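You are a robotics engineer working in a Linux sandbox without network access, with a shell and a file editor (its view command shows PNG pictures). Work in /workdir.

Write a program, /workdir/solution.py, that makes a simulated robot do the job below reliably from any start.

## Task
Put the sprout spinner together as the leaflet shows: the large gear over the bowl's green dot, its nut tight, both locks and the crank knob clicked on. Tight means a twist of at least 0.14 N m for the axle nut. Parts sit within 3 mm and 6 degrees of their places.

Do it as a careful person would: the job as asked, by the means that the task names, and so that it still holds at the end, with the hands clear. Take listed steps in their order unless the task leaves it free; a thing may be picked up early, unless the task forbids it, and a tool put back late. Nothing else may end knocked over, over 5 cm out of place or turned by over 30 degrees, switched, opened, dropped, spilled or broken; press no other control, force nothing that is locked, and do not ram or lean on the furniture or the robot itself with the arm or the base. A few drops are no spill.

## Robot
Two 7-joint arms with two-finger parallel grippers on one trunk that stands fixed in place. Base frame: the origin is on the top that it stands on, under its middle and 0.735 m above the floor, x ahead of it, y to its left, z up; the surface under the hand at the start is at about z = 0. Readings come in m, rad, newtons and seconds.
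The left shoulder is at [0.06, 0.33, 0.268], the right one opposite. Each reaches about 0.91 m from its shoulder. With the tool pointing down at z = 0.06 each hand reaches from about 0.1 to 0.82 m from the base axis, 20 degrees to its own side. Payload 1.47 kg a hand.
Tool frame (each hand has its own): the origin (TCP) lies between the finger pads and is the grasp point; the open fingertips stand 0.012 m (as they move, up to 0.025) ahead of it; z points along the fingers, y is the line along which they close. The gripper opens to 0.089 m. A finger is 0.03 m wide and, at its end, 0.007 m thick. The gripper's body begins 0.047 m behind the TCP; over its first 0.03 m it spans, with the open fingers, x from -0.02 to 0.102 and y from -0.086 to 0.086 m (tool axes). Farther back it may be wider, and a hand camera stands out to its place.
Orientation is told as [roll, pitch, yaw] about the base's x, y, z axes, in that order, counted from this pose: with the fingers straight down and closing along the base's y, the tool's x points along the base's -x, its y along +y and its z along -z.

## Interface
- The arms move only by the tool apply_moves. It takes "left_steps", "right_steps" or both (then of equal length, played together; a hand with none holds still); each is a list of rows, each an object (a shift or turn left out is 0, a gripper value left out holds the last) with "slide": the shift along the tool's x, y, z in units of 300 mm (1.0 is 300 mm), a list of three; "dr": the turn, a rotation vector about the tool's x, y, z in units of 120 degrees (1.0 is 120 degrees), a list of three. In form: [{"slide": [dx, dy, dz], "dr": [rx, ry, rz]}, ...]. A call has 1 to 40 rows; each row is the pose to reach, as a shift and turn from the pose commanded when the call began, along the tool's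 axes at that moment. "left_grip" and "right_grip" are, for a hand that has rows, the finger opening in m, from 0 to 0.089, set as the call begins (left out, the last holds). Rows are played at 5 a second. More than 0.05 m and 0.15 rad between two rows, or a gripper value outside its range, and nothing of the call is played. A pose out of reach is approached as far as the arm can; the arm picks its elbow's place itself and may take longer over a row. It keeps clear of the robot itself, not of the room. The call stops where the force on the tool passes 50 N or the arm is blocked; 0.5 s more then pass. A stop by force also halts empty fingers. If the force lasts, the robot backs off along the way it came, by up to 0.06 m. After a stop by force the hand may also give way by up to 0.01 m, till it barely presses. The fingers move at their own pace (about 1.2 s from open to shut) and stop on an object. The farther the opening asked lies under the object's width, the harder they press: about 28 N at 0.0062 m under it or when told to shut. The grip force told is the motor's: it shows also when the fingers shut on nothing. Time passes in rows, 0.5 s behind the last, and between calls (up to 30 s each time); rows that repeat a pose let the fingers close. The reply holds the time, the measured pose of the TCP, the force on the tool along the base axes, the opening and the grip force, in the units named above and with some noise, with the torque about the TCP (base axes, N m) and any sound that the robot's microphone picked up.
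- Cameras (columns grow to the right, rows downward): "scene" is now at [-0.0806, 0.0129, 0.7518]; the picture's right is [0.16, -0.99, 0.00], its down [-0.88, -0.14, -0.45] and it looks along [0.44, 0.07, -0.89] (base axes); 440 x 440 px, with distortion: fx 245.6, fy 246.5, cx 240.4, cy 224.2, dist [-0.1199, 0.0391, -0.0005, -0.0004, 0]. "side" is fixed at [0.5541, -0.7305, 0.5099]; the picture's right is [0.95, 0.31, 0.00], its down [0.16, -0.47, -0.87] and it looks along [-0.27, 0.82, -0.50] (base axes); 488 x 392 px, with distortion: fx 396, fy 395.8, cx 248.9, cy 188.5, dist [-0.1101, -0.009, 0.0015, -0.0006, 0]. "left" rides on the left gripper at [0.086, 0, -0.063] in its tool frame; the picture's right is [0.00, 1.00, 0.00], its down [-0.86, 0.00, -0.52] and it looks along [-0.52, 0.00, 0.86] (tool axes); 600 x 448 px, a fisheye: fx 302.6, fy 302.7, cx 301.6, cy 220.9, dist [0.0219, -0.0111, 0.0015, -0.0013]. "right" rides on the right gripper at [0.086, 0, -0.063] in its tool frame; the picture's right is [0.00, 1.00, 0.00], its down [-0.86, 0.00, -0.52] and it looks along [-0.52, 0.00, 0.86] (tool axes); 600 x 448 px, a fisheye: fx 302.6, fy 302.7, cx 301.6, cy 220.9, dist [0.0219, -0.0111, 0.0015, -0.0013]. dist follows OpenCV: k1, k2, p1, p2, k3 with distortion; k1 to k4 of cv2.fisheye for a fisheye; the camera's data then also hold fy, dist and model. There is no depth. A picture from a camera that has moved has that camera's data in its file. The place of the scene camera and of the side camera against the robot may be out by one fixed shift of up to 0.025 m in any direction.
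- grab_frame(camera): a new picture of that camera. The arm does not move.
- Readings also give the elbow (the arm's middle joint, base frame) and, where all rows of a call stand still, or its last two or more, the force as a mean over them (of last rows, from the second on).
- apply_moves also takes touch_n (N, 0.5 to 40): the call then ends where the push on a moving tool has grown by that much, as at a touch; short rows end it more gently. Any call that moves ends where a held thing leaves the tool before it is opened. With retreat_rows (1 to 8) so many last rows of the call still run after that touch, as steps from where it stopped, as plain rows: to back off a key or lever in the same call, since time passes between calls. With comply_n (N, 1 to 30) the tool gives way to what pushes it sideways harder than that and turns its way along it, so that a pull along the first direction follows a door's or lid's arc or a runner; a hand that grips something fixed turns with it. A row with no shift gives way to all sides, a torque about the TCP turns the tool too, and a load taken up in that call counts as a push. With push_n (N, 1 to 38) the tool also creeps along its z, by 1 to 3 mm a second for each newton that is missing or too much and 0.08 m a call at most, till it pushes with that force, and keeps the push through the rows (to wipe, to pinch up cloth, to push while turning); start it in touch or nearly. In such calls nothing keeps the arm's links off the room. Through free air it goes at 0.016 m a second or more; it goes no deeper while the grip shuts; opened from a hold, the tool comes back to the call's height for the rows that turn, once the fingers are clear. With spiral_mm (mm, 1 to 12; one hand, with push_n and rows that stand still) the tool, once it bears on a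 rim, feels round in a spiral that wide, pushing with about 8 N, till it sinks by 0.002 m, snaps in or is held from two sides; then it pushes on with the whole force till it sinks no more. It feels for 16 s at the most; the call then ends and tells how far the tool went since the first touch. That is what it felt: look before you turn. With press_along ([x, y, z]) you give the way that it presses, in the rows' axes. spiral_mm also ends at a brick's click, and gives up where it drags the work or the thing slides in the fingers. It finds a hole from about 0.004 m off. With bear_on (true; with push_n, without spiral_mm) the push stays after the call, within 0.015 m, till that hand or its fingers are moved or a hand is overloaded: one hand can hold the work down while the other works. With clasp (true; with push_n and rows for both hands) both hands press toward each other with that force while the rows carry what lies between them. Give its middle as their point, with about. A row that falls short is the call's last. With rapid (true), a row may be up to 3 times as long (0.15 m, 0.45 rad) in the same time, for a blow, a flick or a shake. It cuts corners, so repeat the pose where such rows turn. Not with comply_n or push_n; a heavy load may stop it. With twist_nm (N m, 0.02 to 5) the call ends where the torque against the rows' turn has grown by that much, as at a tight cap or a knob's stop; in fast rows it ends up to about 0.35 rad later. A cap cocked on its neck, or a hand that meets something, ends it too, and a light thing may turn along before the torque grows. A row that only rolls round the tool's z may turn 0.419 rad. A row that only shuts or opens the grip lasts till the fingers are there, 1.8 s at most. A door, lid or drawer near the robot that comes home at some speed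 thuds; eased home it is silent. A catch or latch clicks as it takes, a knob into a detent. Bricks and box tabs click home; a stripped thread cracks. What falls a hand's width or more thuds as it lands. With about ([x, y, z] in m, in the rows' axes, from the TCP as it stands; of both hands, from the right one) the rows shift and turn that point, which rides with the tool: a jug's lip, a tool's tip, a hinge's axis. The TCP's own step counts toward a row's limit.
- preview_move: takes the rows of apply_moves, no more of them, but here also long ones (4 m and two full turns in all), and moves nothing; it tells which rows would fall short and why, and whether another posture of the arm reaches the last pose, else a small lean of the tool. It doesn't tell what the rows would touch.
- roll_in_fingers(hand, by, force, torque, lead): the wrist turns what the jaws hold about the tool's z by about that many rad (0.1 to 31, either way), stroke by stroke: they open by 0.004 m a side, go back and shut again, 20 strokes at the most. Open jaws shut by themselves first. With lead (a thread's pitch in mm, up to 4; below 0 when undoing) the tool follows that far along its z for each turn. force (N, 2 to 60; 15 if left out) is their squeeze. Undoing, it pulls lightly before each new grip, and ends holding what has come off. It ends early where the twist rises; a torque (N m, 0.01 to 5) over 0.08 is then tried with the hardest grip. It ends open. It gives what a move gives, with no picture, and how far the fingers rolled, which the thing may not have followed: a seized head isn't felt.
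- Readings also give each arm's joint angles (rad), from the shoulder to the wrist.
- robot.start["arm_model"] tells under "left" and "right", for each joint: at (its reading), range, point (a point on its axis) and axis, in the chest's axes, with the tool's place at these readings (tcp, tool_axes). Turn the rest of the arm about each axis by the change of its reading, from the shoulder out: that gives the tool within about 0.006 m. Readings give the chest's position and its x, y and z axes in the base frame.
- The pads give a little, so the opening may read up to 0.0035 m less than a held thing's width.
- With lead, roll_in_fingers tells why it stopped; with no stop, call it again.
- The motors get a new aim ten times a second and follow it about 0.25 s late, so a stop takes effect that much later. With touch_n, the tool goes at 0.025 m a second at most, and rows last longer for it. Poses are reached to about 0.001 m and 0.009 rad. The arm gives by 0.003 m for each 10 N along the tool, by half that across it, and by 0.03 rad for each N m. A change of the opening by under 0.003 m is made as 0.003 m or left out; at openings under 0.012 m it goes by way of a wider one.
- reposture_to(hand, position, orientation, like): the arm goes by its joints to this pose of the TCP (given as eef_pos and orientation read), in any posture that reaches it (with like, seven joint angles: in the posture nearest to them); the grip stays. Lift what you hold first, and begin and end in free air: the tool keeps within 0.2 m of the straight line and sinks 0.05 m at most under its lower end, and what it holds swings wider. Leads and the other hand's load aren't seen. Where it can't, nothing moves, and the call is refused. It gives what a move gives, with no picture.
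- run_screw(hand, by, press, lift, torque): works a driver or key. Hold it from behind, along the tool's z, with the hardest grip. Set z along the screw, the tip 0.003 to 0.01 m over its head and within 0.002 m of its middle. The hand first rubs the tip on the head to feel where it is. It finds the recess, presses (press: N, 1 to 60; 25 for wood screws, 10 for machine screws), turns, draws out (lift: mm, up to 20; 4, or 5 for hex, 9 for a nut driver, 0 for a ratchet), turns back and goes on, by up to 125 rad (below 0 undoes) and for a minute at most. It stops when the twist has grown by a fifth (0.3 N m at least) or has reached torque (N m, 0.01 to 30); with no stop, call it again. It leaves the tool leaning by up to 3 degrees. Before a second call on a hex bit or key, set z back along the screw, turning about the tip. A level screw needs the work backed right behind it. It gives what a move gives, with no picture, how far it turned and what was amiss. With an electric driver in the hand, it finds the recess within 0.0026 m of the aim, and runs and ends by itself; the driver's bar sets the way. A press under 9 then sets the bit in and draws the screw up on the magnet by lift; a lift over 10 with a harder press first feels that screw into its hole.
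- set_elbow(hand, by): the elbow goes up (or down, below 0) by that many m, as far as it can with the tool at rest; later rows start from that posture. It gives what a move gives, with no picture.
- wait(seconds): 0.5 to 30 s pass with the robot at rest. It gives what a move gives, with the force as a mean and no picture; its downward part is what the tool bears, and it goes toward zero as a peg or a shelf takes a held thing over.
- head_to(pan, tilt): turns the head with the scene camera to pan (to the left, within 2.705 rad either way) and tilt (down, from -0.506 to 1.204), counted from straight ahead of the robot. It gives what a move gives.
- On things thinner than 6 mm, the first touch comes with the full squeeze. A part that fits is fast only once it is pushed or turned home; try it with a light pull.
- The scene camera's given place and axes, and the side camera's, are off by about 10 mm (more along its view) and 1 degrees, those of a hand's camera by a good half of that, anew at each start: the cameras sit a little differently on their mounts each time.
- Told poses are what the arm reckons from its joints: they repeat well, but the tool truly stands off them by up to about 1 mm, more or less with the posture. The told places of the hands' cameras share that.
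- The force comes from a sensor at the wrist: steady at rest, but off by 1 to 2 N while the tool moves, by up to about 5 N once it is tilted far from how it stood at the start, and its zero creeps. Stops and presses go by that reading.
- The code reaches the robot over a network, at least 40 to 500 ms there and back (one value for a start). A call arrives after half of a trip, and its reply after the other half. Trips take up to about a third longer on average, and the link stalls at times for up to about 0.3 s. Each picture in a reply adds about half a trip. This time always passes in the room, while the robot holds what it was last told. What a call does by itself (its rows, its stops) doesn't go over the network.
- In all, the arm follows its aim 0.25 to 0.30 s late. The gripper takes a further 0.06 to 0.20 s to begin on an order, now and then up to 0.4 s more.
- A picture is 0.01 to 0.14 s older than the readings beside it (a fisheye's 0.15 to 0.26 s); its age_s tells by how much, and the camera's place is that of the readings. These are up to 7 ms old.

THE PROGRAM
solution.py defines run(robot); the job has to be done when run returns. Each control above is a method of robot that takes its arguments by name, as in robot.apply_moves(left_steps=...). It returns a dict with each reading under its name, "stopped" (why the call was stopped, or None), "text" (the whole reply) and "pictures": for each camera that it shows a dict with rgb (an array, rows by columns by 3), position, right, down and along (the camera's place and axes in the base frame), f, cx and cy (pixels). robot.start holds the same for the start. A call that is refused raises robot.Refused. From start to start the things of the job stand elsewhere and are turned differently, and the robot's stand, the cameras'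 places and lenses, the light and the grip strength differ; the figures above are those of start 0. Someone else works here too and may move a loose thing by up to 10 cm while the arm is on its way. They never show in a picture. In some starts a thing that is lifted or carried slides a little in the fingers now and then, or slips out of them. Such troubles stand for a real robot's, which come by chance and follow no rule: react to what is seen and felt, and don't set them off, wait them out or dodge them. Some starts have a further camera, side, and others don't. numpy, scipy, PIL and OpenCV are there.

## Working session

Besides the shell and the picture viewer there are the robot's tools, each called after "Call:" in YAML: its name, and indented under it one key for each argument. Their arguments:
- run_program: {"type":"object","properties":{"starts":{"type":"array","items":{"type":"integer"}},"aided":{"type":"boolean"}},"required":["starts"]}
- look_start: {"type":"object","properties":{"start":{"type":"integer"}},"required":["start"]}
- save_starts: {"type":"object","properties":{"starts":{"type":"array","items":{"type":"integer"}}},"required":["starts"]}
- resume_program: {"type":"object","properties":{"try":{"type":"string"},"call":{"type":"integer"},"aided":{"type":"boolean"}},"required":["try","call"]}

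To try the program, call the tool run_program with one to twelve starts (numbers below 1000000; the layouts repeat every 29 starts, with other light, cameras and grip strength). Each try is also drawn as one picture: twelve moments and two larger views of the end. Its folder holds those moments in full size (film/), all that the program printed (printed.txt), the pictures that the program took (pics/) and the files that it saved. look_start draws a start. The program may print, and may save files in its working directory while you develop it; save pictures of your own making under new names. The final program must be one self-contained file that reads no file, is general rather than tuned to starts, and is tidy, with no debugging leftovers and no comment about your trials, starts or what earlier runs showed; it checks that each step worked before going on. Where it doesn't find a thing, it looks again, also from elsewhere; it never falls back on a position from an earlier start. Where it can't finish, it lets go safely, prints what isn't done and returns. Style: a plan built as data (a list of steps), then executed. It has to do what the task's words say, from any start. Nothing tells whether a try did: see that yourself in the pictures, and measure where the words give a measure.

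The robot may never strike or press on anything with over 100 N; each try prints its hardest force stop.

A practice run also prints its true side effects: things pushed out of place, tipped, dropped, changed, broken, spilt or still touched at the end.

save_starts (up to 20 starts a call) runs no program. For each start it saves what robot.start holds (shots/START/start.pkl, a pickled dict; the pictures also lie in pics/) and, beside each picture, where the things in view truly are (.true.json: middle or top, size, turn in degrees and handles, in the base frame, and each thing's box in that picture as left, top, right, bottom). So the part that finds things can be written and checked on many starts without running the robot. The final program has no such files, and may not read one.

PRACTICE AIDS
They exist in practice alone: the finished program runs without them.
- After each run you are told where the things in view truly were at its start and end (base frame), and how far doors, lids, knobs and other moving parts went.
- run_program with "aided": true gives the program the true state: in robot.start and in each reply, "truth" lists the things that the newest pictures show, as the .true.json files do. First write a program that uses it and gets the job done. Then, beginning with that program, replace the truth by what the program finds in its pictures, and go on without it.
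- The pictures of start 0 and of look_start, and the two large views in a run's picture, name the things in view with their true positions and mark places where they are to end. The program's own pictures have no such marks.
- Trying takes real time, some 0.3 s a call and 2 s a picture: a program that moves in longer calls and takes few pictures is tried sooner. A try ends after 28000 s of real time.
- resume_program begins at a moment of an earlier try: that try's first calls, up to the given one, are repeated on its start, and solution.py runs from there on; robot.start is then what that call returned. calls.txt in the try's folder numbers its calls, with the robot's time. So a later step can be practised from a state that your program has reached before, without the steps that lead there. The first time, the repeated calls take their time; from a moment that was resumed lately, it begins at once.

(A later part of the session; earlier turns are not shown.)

```bash
cd /workdir; cat dev/src/85_handling.py dev/src/90_plan.py
```

```text
# ---------------------------------------------------------------- handling parts

GUARD_FORCE, LIGHT_PUSH = 6, 4
NUT_TORQUE = 0.19


@dataclass(frozen=True)
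class Seat:
    """Where and how a part is fitted: on which `host`, and `at` which place of it in millimetres.

    `heights` are those of the part's foot above the table, in millimetres: where it clears all that is mounted, where
    it may first touch, and where pushing lightly leaves it. `sweep` is how many degrees it is turned to and fro to
    find its way in. `finish` makes it fast and lets go of it, which takes it down by `travel` more.
    """
    kind: Kind
    host: Kind
    at: tuple
    heights: tuple
    finish: object
    sweep: float = 0
    travel: float = 0

    @property
    def tolerance(self):
        """How far off its height the part may seem, and still be in and not caught on something."""
        return min((self.heights[1] - self.heights[2]) / 2, 4.5) * MM

    def pose(self, space):
        host = levelled(space.mounted_part(self.host).pose)
        T = host @ shift(np.array([*self.at, self.heights[2]]) * MM - host[2, 3] * Z)
        return meshed(T, space.mounted_part(SMALL_GEAR).pose) if self.kind is LARGE_GEAR else T

    def site(self, space):
        return Site(self.pose(space), (self.heights[0] - self.heights[2]) * MM, self.sweep * DEG, self.finish is screw_tight)


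def meshed(large, small):
    """The large gear's pose, turned so that its teeth pass between those of the small one."""
    toward = angle_about(Z, X, place_of(large - small))
    phase = (yaw_of(small) - toward) * SMALL_GEAR.teeth + (yaw_of(large) - toward - math.pi) * LARGE_GEAR.teeth
    return large @ spin(Z, wrap(math.pi - phase) / LARGE_GEAR.teeth)


def pick_up(space, thing, arm, tool):
    kind, grip, lift = thing.kind, inverse(thing.pose) @ tool, present_site(space, thing).lift
    arm.set_fingers(ajar(kind))
    space.travel(arm, backed(tool), [tool])
    found = fit(kind, thing.pose, [view_of(space, thing, space.snap(arm))], slack(1, 0.3, 1, 0.5), (4, *FINE))
    if found.quality < 0.2 or length(carry(found.pose, kind.middle) - thing.middle) > 4 * MM:
        raise Trouble(f'the {kind.name} is no longer where it was')
    tool, thing.pose = found.pose @ grip, found.pose
    if arm.feel_to(tool @ shift(-0.012 * Z), 5 * MM, GUARD_FORCE) or arm.feel_to(tool, 2 * MM, GUARD_FORCE):
        space.setbacks.append((arm, backed(tool)))
        raise Trouble(f'the fingers met something on their way to the {kind.name}')
    arm.settle(tool)
    arm.set_fingers(0)
    if not -3.5 * MM < arm.gap - shut(kind) < 2.5 * MM:
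        space.setbacks.append((arm, backed(tool)))
        raise Trouble(f'the fingers did not shut on the {kind.name} as they should')
    arm.load, arm.hold, arm.grip = thing, centred(kind, inverse(arm.tool) @ thing.pose), grip
    if arm.feel_to(shift(lift * Z) @ arm.tool, 5 * MM, 2 * GUARD_FORCE):
        raise Trouble(f'the {kind.name} does not lift')


def centred(kind, hold):
    """A part's pose in the tool, as the pads leave it: its band midway between them and flat against them."""
    band = np.array([*kind.band.at, np.mean(kind.band.z)]) * MM
    flat = unit(axis_of(hold) * [1, 0, 1])
    R = Rotation.from_rotvec(np.cross(axis_of(hold), flat)).as_matrix() @ hold[:3, :3]
    if kind.eared:
        R = turn(flat, wrap(angle_about(flat, R[:, 1], Y), math.pi)) @ R
    return pose(R, carry(hold, band) * [1, 0, 1] - R @ band)


def check_hold(arm, view):
    """Corrects the pose of the held part by what the hand's own camera shows of it, by much only on good evidence."""
    thing, closing = arm.load, arm.tool[:3, 1]
    axes = np.c_[np.cross(closing, axis_of(thing.pose)), closing, axis_of(thing.pose)]
    near, far = (fit(thing.kind, thing.pose, [view], leeway * ([MM] * 3 + [DEG] * 3) + 1e-6, reaches, axes) for leeway, reaches in (
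        (np.array([0.7, 0.1, 0.8, 0.1, 1, 2 * bool(thing.kind.teeth)]), (4, *FINE)),
        (np.array([1.5, 0.1, 4, 0.1, 4, 2 * bool(thing.kind.teeth)]), (12, 8, 5, *FINE))))
    found = far if far.quality > 1.3 * near.quality else near
    if found.quality > PLAUSIBLE:
        thing.pose, arm.hold = found.pose, inverse(arm.tool) @ found.pose


def placings(space, arm, site):
    """The poses that the held part may have at a site, and a cost for each."""
    kind = arm.load.kind
    frames = alike(kind, site.pose)
    if kind not in (LID, LARGE_GEAR):
        frames = frames @ spin(Z, angle_about(Z, arm.grip[:3, 1], Y))
    return frames, site.costs(space, arm.load, [arm], frames @ arm.grip)[0]


def carry_to(space, arm, site):
    """Brings the held part to above a site, and gives the pose that it is to have there."""
    frames, costs = placings(space, arm, site)
    above = shift(site.lift * Z) @ frames @ inverse(arm.hold)
    space.reach_best([(arm, above, costs)], then=lambda tool: [shift(-site.lift * Z) @ tool, backed(tool)])
    return frames[np.argmin([arm.miss(tool) for tool in above])]


def let_go(arm):
    """Opens the fingers a little, draws the hand back along them, and opens them wide."""
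    thing, arm.load = arm.load, None
    arm.set_fingers(ajar(thing.kind) if thing else min(arm.gap + 12 * MM, WIDEST))
    arm.feel_to(backed(arm.tool), 5 * MM, 2 * GUARD_FORCE)
    arm.set_fingers(WIDEST)


def put_down(space, arm, site):
    target = carry_to(space, arm, site)
    check_hold(arm, space.snap(arm))
    tool = target @ inverse(arm.hold)
    if not arm.feel_to(shift(6 * MM * Z) @ tool, 5 * MM, GUARD_FORCE):
        arm.feel_to(shift(-4 * MM * Z) @ tool, 0.8 * MM, 2)
    let_go(arm)


def move_spinner(space, T):
    """Slides and turns all that is mounted so that the spinner's body comes to a pose, or to that pose turned round."""
    body = spinner_body(space).pose
    motion = shift(place_of(T - body) * [1, 1, 0]) @ about(place_of(body), spin(Z, wrap(yaw_of(T) - yaw_of(body), math.pi)))
    for thing in space.mounted:
        thing.pose = motion @ thing.pose


def spinner_body(space):
    """The part to know the spinner's place by: its lid if that is on, and else its bowl."""
    return [thing for thing in space.mounted if thing.kind.eared][-1]


def check_spinner(space, view):
    """Corrects the place of the spinner by what a view shows of it; False if it is not where it was."""
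    body = spinner_body(space)
    found = fit(body.kind, body.pose, [view_of(space, body, view)], slack(1.5, 0.1, 0.1, 0.5), (5, *FINE))
    if found.quality < 1.2 * PLAUSIBLE or found.share_seen < 0.1:
        return False
    move_spinner(space, found.pose)
    return True


def find_spinner(space):
    """Finds the spinner anew with a free hand."""
    body, top = spinner_body(space), [thing for thing in space.mounted if thing.kind.radius > 0.05][-1]
    for search in (False, True, True):
        if search:
            view, centre = look_at(space, top.middle, 0.36, from_above, top), top.middle
            for _, place in sightings(top.kind, [view], centre - 0.2, centre + 0.2, top.pose[2, 3] + top.kind.rings[0].z * MM)[:1]:
                move_spinner(space, shift(place - centre) @ body.pose)
        views = [view_of(space, body, view) for view in look_twice(space, body)]
        found = refine(body.kind, scan(body.kind, [body.pose], views, 2.5 * MM), views, slack(3, 0.1, 0.1, 10))
        if found.quality > PLAUSIBLE:
            return move_spinner(space, found.pose)
    raise Trouble('the spinner is not in sight')


def find_crank_pin(space):
    """Sets the turn of the large gear from pictures that show its crank pin beyond doubt."""
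    gear, views = space.mounted_part(LARGE_GEAR), []
    for lean in (0.15, 0, 0.35, -0.3):
        view = look_at(space, carry(gear.pose, np.r_[CRANK, 21] * MM), 0.16, from_near(Z + lean * gear.pose[:3, 0]), gear)
        views.append(view_of(space, gear, view))
        found = refine(LARGE_GEAR, gear.pose, views, slack(1, 0.5, 0.5, 5), rough=False)
        if found.quality < PLAUSIBLE:
            find_spinner(space)
            views.clear()
            continue
        second, best = np.sort(mark_evidence(LARGE_GEAR, found.pose, views)[1])[-2:]
        if best > max(1.5, 1.4 * second):
            gear.pose = levelled(found.pose)
            return
    if not space.on_spinner(next_part(space, KNOB)):
        raise Trouble('the crank pin does not show')


def slide_on(arm, seat, target):
    """Lowers the held part onto its seat, feeling for the way in where it does not go by itself; False if there is none."""
    def tool_at(height):
        return shift(Z * (height - target[2, 3])) @ target @ inverse(arm.hold)

    def short():
        return arm.load.pose[2, 3] - target[2, 3]

    def turn_to(angle):
        now = angle_about(Z, tool_at(0)[:3, 1], arm.tool[:3, 1])
        arm.press(LIGHT_PUSH, list(about(place_of(target), spin(Z, np.linspace(0, angle - now, 11)[1:])) @ arm.tool))

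    ready = tool_at(seat.heights[1] * MM + 4 * MM)
    arm.go(tool_at(arm.load.pose[2, 3]))
    if arm.feel_to(ready, 5 * MM, GUARD_FORCE):
        return False
    arm.settle(ready)
    arm.feel_to(tool_at(target[2, 3] - MM), MM, 3)
    turning = [functools.partial(turn_to, share * seat.sweep * DEG) for share in (0.5, 1, 0.3, -0.4, -1, 0) if seat.kind.teeth]
    spiral = functools.partial(arm.press, 10, spiral_mm=4)
    for tactic in [functools.partial(arm.press, LIGHT_PUSH), *turning, spiral, *turning]:
        before = short()
        tactic()
        while -7 * MM < short() < before - 1.5 * MM:
            before = short()
            arm.press(LIGHT_PUSH)
        if short() < seat.tolerance:
            return short() > -7 * MM
    return False


def rest(space, arm):
    arm.press(8)
    let_go(arm)


def push_till_click(space, arm, thing, forces):
    """Pushes ever harder till one more part has clicked on. The push leans toward the arm's base, since the arm gives
    outward, and toward the middle of the bowl, which would else tip."""
    outward = (thing.middle - space.mounted[0].middle) * [1, 1, 0]
    lean = 0.2 * arm.tool[2, 2] * unit((thing.middle - arm.base) * [1, 1, 0]) - 0.15 * unit(outward) * ramp(length(outward), 0.06, 0.09)
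    before = space.link.clicks
    for force in forces:
        if space.link.clicks <= before:
            arm.press(force, lean=lean)


def push_with_fingertips(space, thing):
    tools = pose(turn(Z, circle(24)) @ FINGERS_DOWN, carry(thing.pose, thing.kind.height * Z) + (fingertip(0) + 0.035) * Z)
    arm = space.reach_best([(arm, tools, 0) for arm in space.arms], then=lambda tool: [shift(-0.035 * Z) @ tool])
    start = min(tools, key=arm.miss)
    arm.set_fingers(0)
    arm.settle(start)
    if arm.feel_to(shift(-0.04 * Z) @ start, 2 * MM, 3):
        push_till_click(space, arm, thing, (18, 25, 33))
    arm.go(start)
    arm.set_fingers(WIDEST)


def click(space, arm):
    """Pushes the part home: in the grip, and then with the shut fingertips on its top if it is not fast."""
    thing, wanted = arm.load, space.clicks_wanted + 1
    if space.link.clicks < wanted:
        push_till_click(space, arm, thing, (14, 18, 22))
    let_go(arm)
    for _ in range(2):
        if space.link.clicks < wanted:
            push_with_fingertips(space, thing)
    if space.link.clicks < wanted:
        raise Trouble(f'the {thing.kind.name} does not click')


def secure(space):
    """Clicks on again any part that was heard to pop off."""
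    for thing in [thing for thing in space.mounted if thing.kind in CLICKING] * 2:
        if space.link.clicks < space.clicks_wanted:
            push_with_fingertips(space, thing)
    if space.link.clicks < space.clicks_wanted:
        raise Trouble('a part that was clicked on has come loose')


def screw_tight(space, arm):
    """Turns the nut down till it takes the torque."""
    arm.load = None
    for _ in range(4):
        reply = arm.command('roll_in_fingers', hand=arm.name, by=25, lead=1.0, torque=NUT_TORQUE)
        if 'rose to the torque' in reply['text']:
            let_go(arm)
            return
    raise Trouble('the nut does not get tight')


def inspect(space, thing, seat):
    """Looks at a part that was let go of at its seat, and counts it as mounted if it sits there."""
    target = shift(-seat.travel * MM * Z) @ seat.pose(space)
    thing.pose = pose(turn(Z, yaw_of(thing.pose)), place_of(target))
    space.mounted.append(thing)
    views = [view_of(space, thing, view) for view in look_twice(space, thing)]
    space.mounted.remove(thing)
    found, *raised = (refine(thing.kind, shift(height * MM * Z) @ thing.pose, views, leeway, rough=False) for height, leeway in (
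        (0, slack(1, 0.7, 0.5, 5)), *((height, slack(1.5, 2, 2, 5)) for height in (6, 10, 14, 19))))
    astray = max(raised, key=lambda other: other.quality)
    if astray.quality > max(1.25 * found.quality, PLAUSIBLE) and length(place_of(astray.pose - target)) > 3.5 * MM:
        thing.pose = astray.pose
        raise Trouble(f'the {thing.kind.name} does not sit in its place')
    if found.quality < 0.2:
        raise Lost(f'the {thing.kind.name} does not show at its seat')
    thing.pose = pose(turn(Z, yaw_of(found.pose)), np.r_[found.pose[:2, 3], target[2, 3]])
    space.mounted.append(thing)


def fetch(space, seat):
    """Gets a part into a hand with a grip that suits its seat, by way of the table where it needs a new grip."""
    thing = next_part(space, seat.kind, place_of(seat.pose(space)))
    for _ in range(4):
        locate(space, thing)
        seat_site = seat.site(space)
        arm, tool, site = next_move(space, thing, seat_site)
        pick_up(space, thing, arm, tool)
        if site is seat_site:
            return arm
        put_down(space, arm, site)
    raise Trouble(f'the {seat.kind.name} was put down too often')


def aim(space, arm, seat):
    """Brings the held part to above its seat, checks on both, and gives the pose that the part is to have."""
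    for searched in (False, True):
        target = inverse(seat.pose(space)) @ carry_to(space, arm, seat.site(space))
        view = space.snap(arm)
        check_hold(arm, view)
        if check_spinner(space, view) or searched:
            return seat.pose(space) @ target
        find_spinner(space)


def lift_clear(arm):
    arm.feel_to(shift(max(0.135 - arm.load.bottom, 0.01) * Z) @ arm.tool, 5 * MM, 2 * GUARD_FORCE)


def mount(space, seat):
    """Brings a part to its seat, fits it and checks it."""
    secure(space)
    if seat.kind is KNOB:
        find_crank_pin(space)
    arm = fetch(space, seat)
    thing = arm.load
    for _ in range(2):
        if slide_on(arm, seat, aim(space, arm, seat)):
            seat.finish(space, arm)
            return inspect(space, thing, seat)
        lift_clear(arm)
    raise Trouble(f'the {seat.kind.name} does not go onto its seat')


def withdraw(space):
    """Takes both hands well away from the spinner."""
    secure(space)
    for arm in space.arms:
        if not space.make_way(arm, np.array([[*space.mounted[0].middle, 0.16]])):
            print(f'The {arm.name} hand stays near the spinner.')


def recover(space):
    """Leaves both hands empty and clear, with what they held lying on the table."""
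    for arm in space.arms:
        if arm.load:
            lift_clear(arm)
            put_down(space, arm, min(resting_sites(space, arm.load),
                                     key=lambda site: placings(space, arm, site)[1].min() + 2 * tilt_of(site.pose)))
        elif space.room and arm.gap < WIDEST - 4 * MM:
            let_go(arm)


def give_up(space):
    """Sets down whatever is still held: on a free spot or else straight below."""
        recover(space)
    for arm in space.arms:
        if arm.load:
            with contextlib.suppress(Trouble):
                arm.feel_to(shift(-arm.load.bottom * Z) @ arm.tool, 3 * MM, 3)
                let_go(arm)
# ---------------------------------------------------------------- the plan

ATTEMPTS = 7
SEARCH_LINES = (0.33, 0.2, 0.42)


@dataclass(frozen=True)
class Step:
    text: str
    action: object
    arguments: tuple = ()


def fitting(text, *seat, **more):
    return Step(text, mount, (Seat(*seat, **more),))


PLAN = [
    Step('look over the table', first_look),
    Step('calibrate the hand cameras', calibrate_cameras),
    Step('find the bowl and its green dot', find_green_dot),
    fitting('basket onto the centre pin', BASKET, BOWL, (0, 0), (120, 24, 10), rest),
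    fitting('drive disc onto the basket', DISC, BOWL, (0, 0), (120, 71, 64), rest),
    fitting('lid on, its axle over the green dot', LID, BOWL, (0, 0), (130, 110, 85.6), rest),
    fitting('click the first lock on', LOCK, LID, EARS[0], (125, 103, 92), click, travel=1.5),
    fitting('click the second lock on', LOCK, LID, EARS[1], (125, 103, 92), click, travel=1.5),
    fitting('small gear onto the shaft', SMALL_GEAR, LID, (0, 0), (132, 110, 90), rest, sweep=35),
    fitting('large gear onto the axle', LARGE_GEAR, LID, AXLE, (135, 115, 90), rest, sweep=8),
    fitting('screw the nut tight', NUT, LID, AXLE, (135, 115, 111), screw_tight, sweep=45, travel=6.5),
    fitting('click the knob onto the crank pin', KNOB, LARGE_GEAR, CRANK, (155, 111, 99.5), click, travel=1.5),
    Step('take the hands clear', withdraw),
]


def carry_out(space, step):
    """Tries a step, clearing up after each failure and searching the table for what is lost. Tells whether it was done."""
    lost, lines = False, itertools.cycle(SEARCH_LINES)
    for _ in range(ATTEMPTS):
        try:
            recover(space)
            if lost:
                space.overview, lost = photograph_table(space, next(lines)), False
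                chart_table(space)
            step.action(space, *step.arguments)
            return True
        except Exception as trouble:
            print(f'{step.text}: {trouble}')
            lost |= isinstance(trouble, Lost)
    return False


def run(robot):
    space = Workspace(robot)
    for index, step in enumerate(PLAN):
        if not carry_out(space, step):
            give_up(space)
            print('Not done:', '; '.join(step.text for step in PLAN[index:]))
            return
    print('The spinner is put together.')
```

```bash
cd /workdir; cat dev/rec.py dev/dbg.py dev/U.py dev/L.py dev/T.py dev/E.py dev/t40.py
```

```text
import pickle as _pickle, time as _time, os as _os, builtins as _builtins
_log = open('log.txt', 'w', buffering=1)
def log(*a): _builtins.print(*a, file=_log)


class Recorder:
    """Practice only: logs every call and keeps every picture with the readings beside it."""
    def __init__(self, robot):
        self.robot, self.Refused, self.start, self.n = robot, robot.Refused, robot.start, 0
        self.last, self.tag, self.shots, self.t0 = robot.start, '', 0, _time.time()
        self.calls = open('calls.pkl', 'wb')
    def __getattr__(self, name):
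        def call(**k):
            short = {a: (len(v) if a.endswith('steps') else np.round(v, 4).tolist() if not isinstance(v, (str, bool)) else v) for a, v in k.items() if a not in ('position', 'orientation', 'like')}
            self.n += 1
            try: r = getattr(self.robot, name)(**k)
            except self.Refused as e:
                log(f'  #{self.n} REFUSED', name, short, e); _pickle.dump((self.n, name, k, str(e)), self.calls); self.calls.flush(); raise
            _pickle.dump((self.n, name, k, {a: v for a, v in r.items() if a != 'pictures'}), self.calls); self.calls.flush()
            if name == 'grab_frame':
                if r.get('truth'): self.on_truth(r['truth'])
                self.shots += 1
                _pickle.dump({'pic': r['pictures'][k['camera']], 'cam': k['camera'], 'truth': r.get('truth'), 'tag': self.tag, 'state': self.state(),
                              'read': {a: v for a, v in self.last.items() if a not in ('pictures', 'arm_model')}}, open(f'v{self.n:04d}.pkl', 'wb'))
                log(f'  #{self.n} snap {k["camera"]} {self.tag}')
            elif name == 'preview_move':
                if 'every row' not in r['text']: log(f'  #{self.n} preview', short, r['text'][:400].replace('\n', ' | '))
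            else:
                self.last = r; h = k.get('hand') or ('left' if 'left_steps' in k else 'right')
                known = ('time', 'chest', 'head pan', 'left_', 'right_', 'stops so far', 'left joints allow', 'right joints allow')
                extra = [l for l in r['text'].split('\n') if not l.startswith(known)]
                f = lambda a, s=1, d=1: np.round(np.array(r[h + '_' + a]) * s, d).tolist()
                log(f'  #{self.n} t={r["time"]:.1f} w={_time.time() - self.t0:.0f} {name[:6]} {short} p{f("eef_pos", 1000)} F{f("contact_force")} M{f("moment", 1, 2)} gap {f("finger_gap", 1000)} q{f("joint angles", 1, 2)}', *extra)
            return r
        return call
# ---- practice only: tracing
_R = None
_NAMES = {'bowl': 'spinner bowl', 'basket': 'spinner basket', 'drive disc': 'drive disc', 'lid': 'spinner lid', 'small gear': 'small gear',
          'large gear': 'large gear', 'lock': 'lid lock', 'nut': 'axle nut', 'knob': 'black crank knob'}
_truth = {}
def _vs(thing, T=None):
    T = thing.pose if T is None else T
    mid = carry(T, thing.kind.middle); s = f'{thing.kind.name} mid{np.round(mid * 1000, 1).tolist()} tilt {tilt_of(T) / DEG:.1f} yaw {yaw_of(T) / DEG:.1f}'
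    c = [t for t in _truth.get('t', []) if t['name'].startswith(_NAMES.get(thing.kind.name, '?'))]
    if c:
        t = min(c, key=lambda t: length(np.array(t.get('centre', t.get('middle', [9, 9, 9]))) - mid))
        if 'centre' in t: s += f" ERR{np.round((carry(T, Z * (thing.kind.skin[:, 2].max() / 2)) - t['centre']) * 1000, 1).tolist()} ttilt {t.get('tilt', 0)} tyaw {t.get('yaw')}"
    return s
def _trace(name, after=None, owner=None):
    f = getattr(owner, name) if owner else globals()[name]
    def g(*a, **k):
        old = _R.tag; _R.tag = name if not owner else old; t0 = _time.process_time()
        if not owner: log(f'> {name}', *[x.kind.name for x in a if hasattr(x, 'kind')], *[x.name for x in a if isinstance(x, Arm)])
        try: r = f(*a, **k)
        except Trouble as e:
            log(f'< {name} TROUBLE {e}'); raise
        finally: _R.tag = old
        if after: log(f'< {name} cpu {_time.process_time() - t0:.1f}', after(r, *a, **k))
        return r
    if owner: setattr(owner, name, g)
    else: globals()[name] = g
    return g
def _grip(r, space, thing, seat):
    arm, tool, site = r; g = inverse(thing.pose) @ tool; k = thing.kind
    c = carry(inverse(g), np.array([*k.band.at, np.mean(k.band.z)]) * MM)
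    return (f"{arm.name} a{math.atan2(-(g[:3, 2] @ np.cross(g[:3, 1], Z)), -g[2, 2]) / DEG:.0f} u{c[0] * 1000:.0f} d{(fingertip(shut(k)) - c[2]) * 1000:.1f} "
            f"t{tilt_of(tool @ spin(X, math.pi)) / DEG:.0f} " + ('SEAT' if site is seat else f'RELAY{tilt_of(site.pose) / DEG:.0f} {np.round(place_of(site.pose), 3).tolist()}'))
_fits = []
_fit0 = fit
def fit(*a, **k):
    r = _fit0(*a, **k); _fits.append(r); del _fits[:-3]; return r
def _last(): return f'q {_fits[-1].quality:.2f} seen {_fits[-1].share_seen:.2f}'
_refine0 = refine
def refine(kind, T, views, leeway, **k):
    r = _refine0(kind, T, views, leeway, **k)
    if _R.tag in ('inspect', 'find_spinner', 'find_crank_pin'): log(f'   refine q {r.quality:.2f} seen {r.share_seen:.2f}', _vs(Thing(kind, r.pose)))
    return r
_hold0 = check_hold
def check_hold(space, arm, view):
    h0 = arm.hold; _hold0(space, arm, view); d = untwist(inverse(h0) @ _fits[-1].pose @ inverse(arm.load.pose) @ arm.hold)
    log('< check_hold', _last(), 'change', np.round(np.r_[d[:3] * 1000, d[3:] / DEG], 1).tolist(), _vs(arm.load))
_snap0 = Workspace.snap
def _snap(space, arm):
    _R.state = lambda: {'parts': [(t.kind.name, t.pose) for t in space.parts], 'mounted': [space.parts.index(t) for t in space.mounted],
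                        'boards': [(b.kind.solids[0].core, b.pose) for b in space.boards],
                        'loads': [(space.parts.index(a.load) if a.load else None, a.hold) for a in space.arms]}
    return _snap0(space, arm)
Workspace.snap = _snap
_trace('chart_table', lambda r, space: ''.join('\n     ' + _vs(t) for t in space.parts))
_trace('calibrate', lambda r, space, arm, bowl: f'{np.round(untwist(arm.camera.mount) * 1000, 1).tolist()}')
_trace('locate', lambda r, space, thing: _vs(thing))
_trace('best_nearby', lambda r, space, thing, views: f'q {r.quality:.2f} ' + _vs(thing, r.pose))
_trace('next_move', _grip)
_trace('pick_up', lambda r, space, thing, arm, tool: _last() + ' ' + _vs(thing))
_trace('check_host', lambda r, space, host, view: f'{r} ' + _last() + ' ' + _vs(host, _fits[-1].pose))
_trace('inspect', lambda r, space, thing, seat: _vs(thing))
_trace('slide_on', lambda r, arm, seat, target: f'short {(arm.load.pose[2, 3] - target[2, 3]) * 1000:.1f} off {np.round(place_of(arm.load.pose - target)[:2] * 1000, 1).tolist()}')
for _n in ('put_down', 'carry_to', 'let_go', 'find_spinner', 'find_open_end', 'photograph_table'): _trace(_n)
_trace('travel', owner=Workspace)
_carry_out0 = carry_out
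class _P(_pickle.Pickler):
    def persistent_id(self, o):
        if isinstance(o, Kind) and o.name != 'board': return o.name
        if isinstance(o, Recorder): return 'robot'
class _U(_pickle.Unpickler):
    def persistent_load(self, i): return _R if i == 'robot' else next(k for k in (*PARTS, POLE, FLANGE) if k.name == i)
    def find_class(self, m, n): return globals()[n] if n in ('Workspace', 'Link', 'Arm', 'Chain', 'Camera', 'Thing', 'Kind', 'Solid', 'Room', 'View') else super().find_class(m, n)
def carry_out(space, step):
    i = PLAN.index(step); log(f'=== STEP {i} {step.text} call {_R.n} t={space.link.reading["time"]:.0f}'); _R.tag = step.action.__name__
    if i >= 3:
        try:
            keep = space.overview, space.link.reading, space.room.field
            space.overview, space.link.reading, space.room.field = [], {k: v for k, v in keep[1].items() if k != 'pictures'}, None
            _P(open(f'step{i}.pkl', 'wb')).dump(space)
        except Exception as e: log('checkpoint failed', e)
        space.overview, space.link.reading, space.room.field = keep
    return _carry_out0(space, step)
def print(*a): log('PRINT', *a); _builtins.print(*a)
_run0 = run
def run(robot):
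    global _R, PLAN
    import sys, types, traceback
    m = types.ModuleType(__name__); m.__dict__.update(globals()); sys.modules.setdefault(__name__, m)
    _R = Recorder(robot); _R.on_truth = lambda t: _truth.update(t=t)
    _pickle.dump(robot.start, open('start.pkl', 'wb'))
    try:
        if 'RESUME' not in globals(): return _run0(_R)
        space = _U(open(RESUME[0], 'rb')).load(); space.link.reading = robot.start
        space.room.field = (ndimage.distance_transform_edt(space.room.heights[..., None] <= np.arange(0, TALLEST + 0.2, CELL)) - 0.5) * CELL
        for step in PLAN[RESUME[1]:RESUME[2]]:
            if not carry_out(space, step): return print('not done')
    except Exception:
        log(traceback.format_exc()); _builtins.print(traceback.format_exc(limit=-3))
    finally: log(f'=== END t={_R.last["time"]:.0f} wall {_time.time() - _R.t0:.0f}')
"""U.py batch [step...]: one line for each attempt at a step"""
import sys,re,glob
steps=[int(a) for a in sys.argv[2:]] or range(3,13)
runs=sorted(glob.glob('/workdir/runs/'+sys.argv[1].replace('_','_start')+('' if '_' in sys.argv[1] else '_*')),key=lambda d:int(d.split('start')[-1]))
def err(l):
    m=re.search(r'ERR\[(.*?)\]',l); return '('+' '.join(f'{float(x):.1f}' for x in m[1].split(','))+')' if m else ''
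for st in steps:
    for d in runs:
        t=open(d+'/log.txt').read(); m=re.search(rf'=== STEP {st} (.*?) call \d+ t=(\d+)\n(.*?)=== (?:STEP|END).*?t=(\d+)',t,re.S)
        if not m: continue
        o=[]; first=True; cur=''
        for l in m[3].split('\n'):
            if l.startswith('> '): cur=l.split()[1] if l.split()[1] in('slide_on','inspect','pick_up','let_go','find_spinner') else cur; first=first or cur=='inspect' and l.startswith('> inspect')
            if l.startswith('< locate') and 'TROUBLE' not in l: o.append('L'+err(l))
            elif l.startswith('< next_move') and 'TROUBLE' not in l: o.append(re.sub(r' \[.*| SEAT','',l.split(' ',4)[4]).replace('right','R').replace('left','L'))
            elif l.startswith('< check_hold'): o.append('H'+re.search(r'q (\S+)',l)[1][1:]+'/'+re.search(r'seen (\S+)',l)[1][1:]+err(l))
            elif l.startswith('< check_host'): o.append('S'+('' if 'True' in l else '!')+re.search(r'q (\S+)',l)[1][1:]+'/'+re.search(r'seen (\S+)',l)[1][1:]+err(l))
            elif l.startswith('< slide_on') and 'TROUBLE' not in l: o.append('on'+l.split('short')[1].replace(', ',' ').replace(' off ',''))
            elif 'spiral_mm' in l: o.append('SPIRAL')
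            elif 'heard' in l: o.append(re.search(r'heard: ?(\w+)',l)[1]+'@'+(re.search(r"push_n': (\d+)",l) or [0,'?'])[1])
            elif l.startswith('   refine') and cur=='inspect' and first: o.append('I'+re.search(r'q (\S+)',l)[1][1:]+err(l)); first=False
            elif l.startswith('PRINT') and 'together' not in l: o.append('!!'+l.split(': ',1)[-1][:60])
            elif 'TROUBLE' in l and 'travel' in l: o.append('~'+l.split('TROUBLE')[1][:50])
        print(f"{m[1].split()[0 if st not in (6,7,10,12) else 2][:5]} {d.split('start')[-1]} {int(m[4])-int(m[2])}s",' '.join(o))
"""L.py run from to [width]: compact log between two regex hits"""
import sys,re,glob
d=glob.glob('/workdir/runs/'+sys.argv[1].replace('_','_start'))[0]; L=open(d+'/log.txt').read().split('\n')
a=next(i for i,l in enumerate(L) if re.search(sys.argv[2],l)); b=next((i for i,l in enumerate(L) if i>a and re.search(sys.argv[3],l)),len(L)-1)
mode=sys.argv[4] if len(sys.argv)>4 else 'c'
for l in L[a:b+1]:
    if l.startswith('> ') and not l.startswith(('> slide','> let','> put','> pick','> find')): continue
    if l.startswith('  #'):
        if mode=='n' or ' snap ' in l and 'heard' not in l or ' repost ' in l and 'stop' not in l and mode!='a': continue
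        l=re.sub(r' w=\d+| apply_|\'|left_|right_|, \'press_along\': \[.*?\]','',l); l=re.sub(r', press_along: \[.*?\]','',l)
        if mode!='a': l=re.sub(r' q\[.*?\]','',l)
        l=l.replace(', ',',').replace(': ',':')
    else: l=re.sub(r' cpu \S+| ttilt 0| tyaw \S+','',l).replace(', ',',')
    print(l[:260])
"""T.py run name from to: true pose of a thing over the views"""
import sys,glob,pickle,numpy as np
d=glob.glob('/workdir/runs/'+sys.argv[1].replace('_','_start'))[0]; a,b=int(sys.argv[3]),int(sys.argv[4]); last=None
for f in sorted(glob.glob(d+'/v*.pkl')):
    k=int(f[-8:-4])
    if a<=k<=b:
        x=pickle.load(open(f,'rb'))
        s=[(np.round(np.array(t['centre'])*1000,1).tolist(),t.get('tilt',0),t.get('yaw'),np.round(np.array(t.get('foot_top_z',[0]))*1000,1).tolist()) for t in x['truth'] or [] if sys.argv[2] in t['name']]
        if s!=last: print(k,x['tag'],s)
        last=s
"""Replay of runs made with dbg.py."""
from D import *
import re as _re
BY={k.name:k for k in PARTS}
TN={'bowl': 'spinner bowl', 'basket': 'spinner basket', 'drive disc': 'drive disc', 'lid': 'spinner lid', 'small gear': 'small gear','large gear': 'large gear', 'lock': 'lid lock', 'nut': 'axle nut', 'knob': 'black crank knob'}
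class Try:
    def __init__(s,name):
        d=s.dir=glob.glob('/workdir/runs/'+name.replace('_','_start'))[0]; s.name=name
        s.st=pickle.load(open(d+'/start.pkl' if os.path.exists(d+'/start.pkl') else f'/workdir/shots/{name.split("_")[1]}/start.pkl','rb'))
        s.w=w=Workspace(FakeRobot(s.st)); s.arms={a.name:a for a in w.arms}; s.log=open(d+'/log.txt').read(); s.cache={}
        s.calls=[(int(n),c,t.strip()) for n,c,t in _re.findall(r'#(\d+) snap (\w+) ?(.*)',s.log)]
        for h,a in s.arms.items(): View(s.st['pictures'][h],a.camera,w.start_balls).learn_cast(WORK_STRIP)
        for h,m in _re.findall(r'> calibrate (?:bowl )?(\w+)(?:(?!> calibrate).)*?< calibrate cpu \S+ (\[.*?\])',s.log,_re.S): s.arms[h].camera.mount=twist(np.array(eval(m))/1000)
        s.survey=s.views('photograph_table')[:5]
        for v in s.survey: v.learn_cast(WORK_STRIP)
        w.overview=s.survey
    def view(s,k):
        if k not in s.cache:
            x=pickle.load(open(f'{s.dir}/v{k:04d}.pkl','rb')); s.w.link.reading=x['read']; a=s.arms[x['cam']]; v=View(x['pic'],a.camera,s.w.robot_balls())
            v.truth,v.tag,v.cam,v.k,v.tool,v.state=x['truth'],x['tag'],x['cam'],k,a.tool,x.get('state'); s.cache[k]=v
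        return s.cache[k]
    def views(s,tag,cam=None): return [s.view(k) for k,c,t in s.calls if t.startswith(tag) and cam in (None,c)]
    def restore(s,v):
        """Puts the workspace into the state that it had when the view was taken."""
        st=v.state; w=s.w; w.parts=[Thing(BY[k],T) for k,T in st['parts']]; w.mounted=[w.parts[i] for i in st['mounted']]
        w.boards=[Thing(Kind('board','board',(rod(0,10,.5,core=c),)),T) for c,T in st['boards']]
        w.link.reading=pickle.load(open(f'{s.dir}/v{v.k:04d}.pkl','rb'))['read']
        for a,(i,h) in zip(w.arms,st['loads']): a.load,a.hold=(w.parts[i] if i is not None else None),h
        return w
def true_of(v,kind,near=np.zeros(3)):
    c=[t for t in v.truth or [] if t['name']==TN[kind.name]]; return min(c,key=lambda t:length(t['centre']-near)) if c else None
def true_pose(v,kind,near=np.zeros(3)):
    t=true_of(v,kind,near); return pose(turn(Z,t['yaw']*DEG),[*t['centre'][:2],t['foot_top_z'][0]])
def cmap(v,name): return cv2.cvtColor(np.uint8(255*v.colour(name)*(.5+.5*v.seen)),cv2.COLOR_GRAY2BGR)
class _U(pickle.Unpickler):
    def persistent_load(s,i): return FakeRobot(None) if i=='robot' else next(k for k in (*PARTS,POLE,FLANGE) if k.name==i)
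    def find_class(s,m,n): return globals()[n] if n in ('Workspace','Link','Arm','Chain','Camera','Thing','Kind','Solid','Room','View') else super().find_class(m,n)
def load_step(name,i):
    w=_U(open(glob.glob('/workdir/runs/'+name.replace('_','_start'))[0]+f'/step{i}.pkl','rb')).load()
    w.room.field=(ndimage.distance_transform_edt(w.room.heights[...,None]<=np.arange(0,TALLEST+.2,CELL))-.5)*CELL
    return w
def calls(name):
    f=open(glob.glob('/workdir/runs/'+name.replace('_','_start'))[0]+'/calls.pkl','rb'); o={}
    while True:
        try: x=pickle.load(f); o[x[0]]=x[1:]
        except EOFError: return o
exec(open('/workdir/dev/S.py').read())
from mock import Mock
import traceback
G=globals()
BYNAME={k.name:k for k in PARTS}
class M(Mock):
    def apply_moves(s,**k):
        r=Mock.apply_moves(s,**k); r['stopped']=None
        for h in s.c:
            if k.get(h+'_grip')==0: r[h+'_finger_gap']=s.width
        return r
    def reposture_to(s,**k): r=Mock.reposture_to(s,**k); r['stopped']=None; return r
    def grab_frame(s,camera): return Mock.grab_frame(s,camera)
def world(n):
    d=pickle.load(open(f'/tmp/world_{n}.pkl','rb')); m=M(G,d['st']); w=Workspace(m)
    w.parts=[Thing(BYNAME[k],T) for k,T in d['parts']]; w.boards=[Thing(Kind('board','board',(rod(0,10,.5,core=c),)),T) for c,T in d['boards']]
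    w.room=Room.__new__(Room); w.room.heights,w.room.table=d['heights'],d['table']
    w.room.field=(ndimage.distance_transform_edt(d['heights'][...,None]<=np.arange(0,TALLEST+.2,CELL))-.5)*CELL
    w.mounted=[next(t for t in w.parts if t.kind is BOWL)]
    return m,w
class FV:
    def __init__(s,arm): s.eye=place_of(arm.tool@arm.lens)
Workspace.snap=lambda w,arm: FV(arm)
def view_of(space,thing,view): return view
def locate(space,thing):
    if getattr(thing,'put',0) and tilt_of(thing.pose)>100*DEG: thing.pose=about(thing.middle,spin(np.cross(axis_of(thing.pose),Z),tilt_of(thing.pose)-math.pi/2))@thing.pose
    if getattr(thing,'put',0): thing.pose=shift(Z*(ground_at(space.boards,thing.middle)-thing.bottom))@thing.pose
    look_twice(space,thing); space.link.robot.width=shut(thing.kind)
pd=put_down
def put_down(space,arm,site): arm.load.put=1; pd(space,arm,site)
def fit(kind,T,*a,**k): return Fit(T,.5,1)
def slide_on(arm,seat,target): arm.go(target@inverse(arm.hold))
def inspect(space,thing,seat): space.mounted.append(thing); look_twice(space,thing); return True
def lean(kind,G): return f'{math.atan2(-(G[:3,2]@np.cross(G[:3,1],Z)),-G[2,2])/DEG:.0f}'
nm=next_move
def next_move(space,thing,seat):
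    t0=time.time(); arm,tool,site=nm(space,thing,seat); g=inverse(thing.pose)@tool; k=thing.kind
    c=carry(inverse(g),np.array([*k.band.at,np.mean(k.band.z)])*MM)
    OUT.append(f"{k.name[:5]}:{arm.name[0]} a{lean(k,g)} u{c[0]*1000:.0f} d{(fingertip(shut(k))-c[2])*1000:.0f} t{tilt_of(tool@spin(X,math.pi))/DEG:.0f}"+('' if site is seat else f' RELAY{tilt_of(site.pose)/DEG:.0f}')+(f' [{time.time()-t0:.0f}s]' if time.time()-t0>3 else ''))
    return arm,tool,site
tr=Workspace.travel
def travel(s,arm,target,then=()):
    try: tr(s,arm,target,then)
    except Trouble as e:
        goal=arm.chain.posture(target)
        if goal is not None and os.environ.get('V'):
            print('travel failed',e,OUT[-1:],'load',arm.load and arm.load.kind.name,arm.q.round(2),goal.round(2),'ends',s.posture_clearance(arm,np.array([arm.q,goal])))
            print('  routes',np.array([s.route_clearance(arm,st)*1000 for st in arm.routes(goal)]).round().astype(int))
        raise
Workspace.travel=travel
if __name__=='__main__':
  for n in map(int,sys.argv[1:]):
    m,w=world(n); OUT=[]; t0=time.time()
    for step in [s for s in PLAN if s.action is mount]:
        seat=copy.copy(step.arguments[0]); up=seat.finish is screw_tight
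        for a in range(3):
            try:
                fin=seat.finish; s2=Seat(seat.kind,seat.host,seat.at,seat.heights,rest,seat.sweep,seat.travel)
                object.__setattr__(s2,'site',seat.site); mount(w,s2); break
            except Trouble as e:
                OUT.append(f'!!{e}'); recover(w)
        else: break
    print(n,f'sim {m.r["time"]:.0f} cpu {time.time()-t0:.0f}',' | '.join(OUT), 'setbacks',len(w.setbacks))
```

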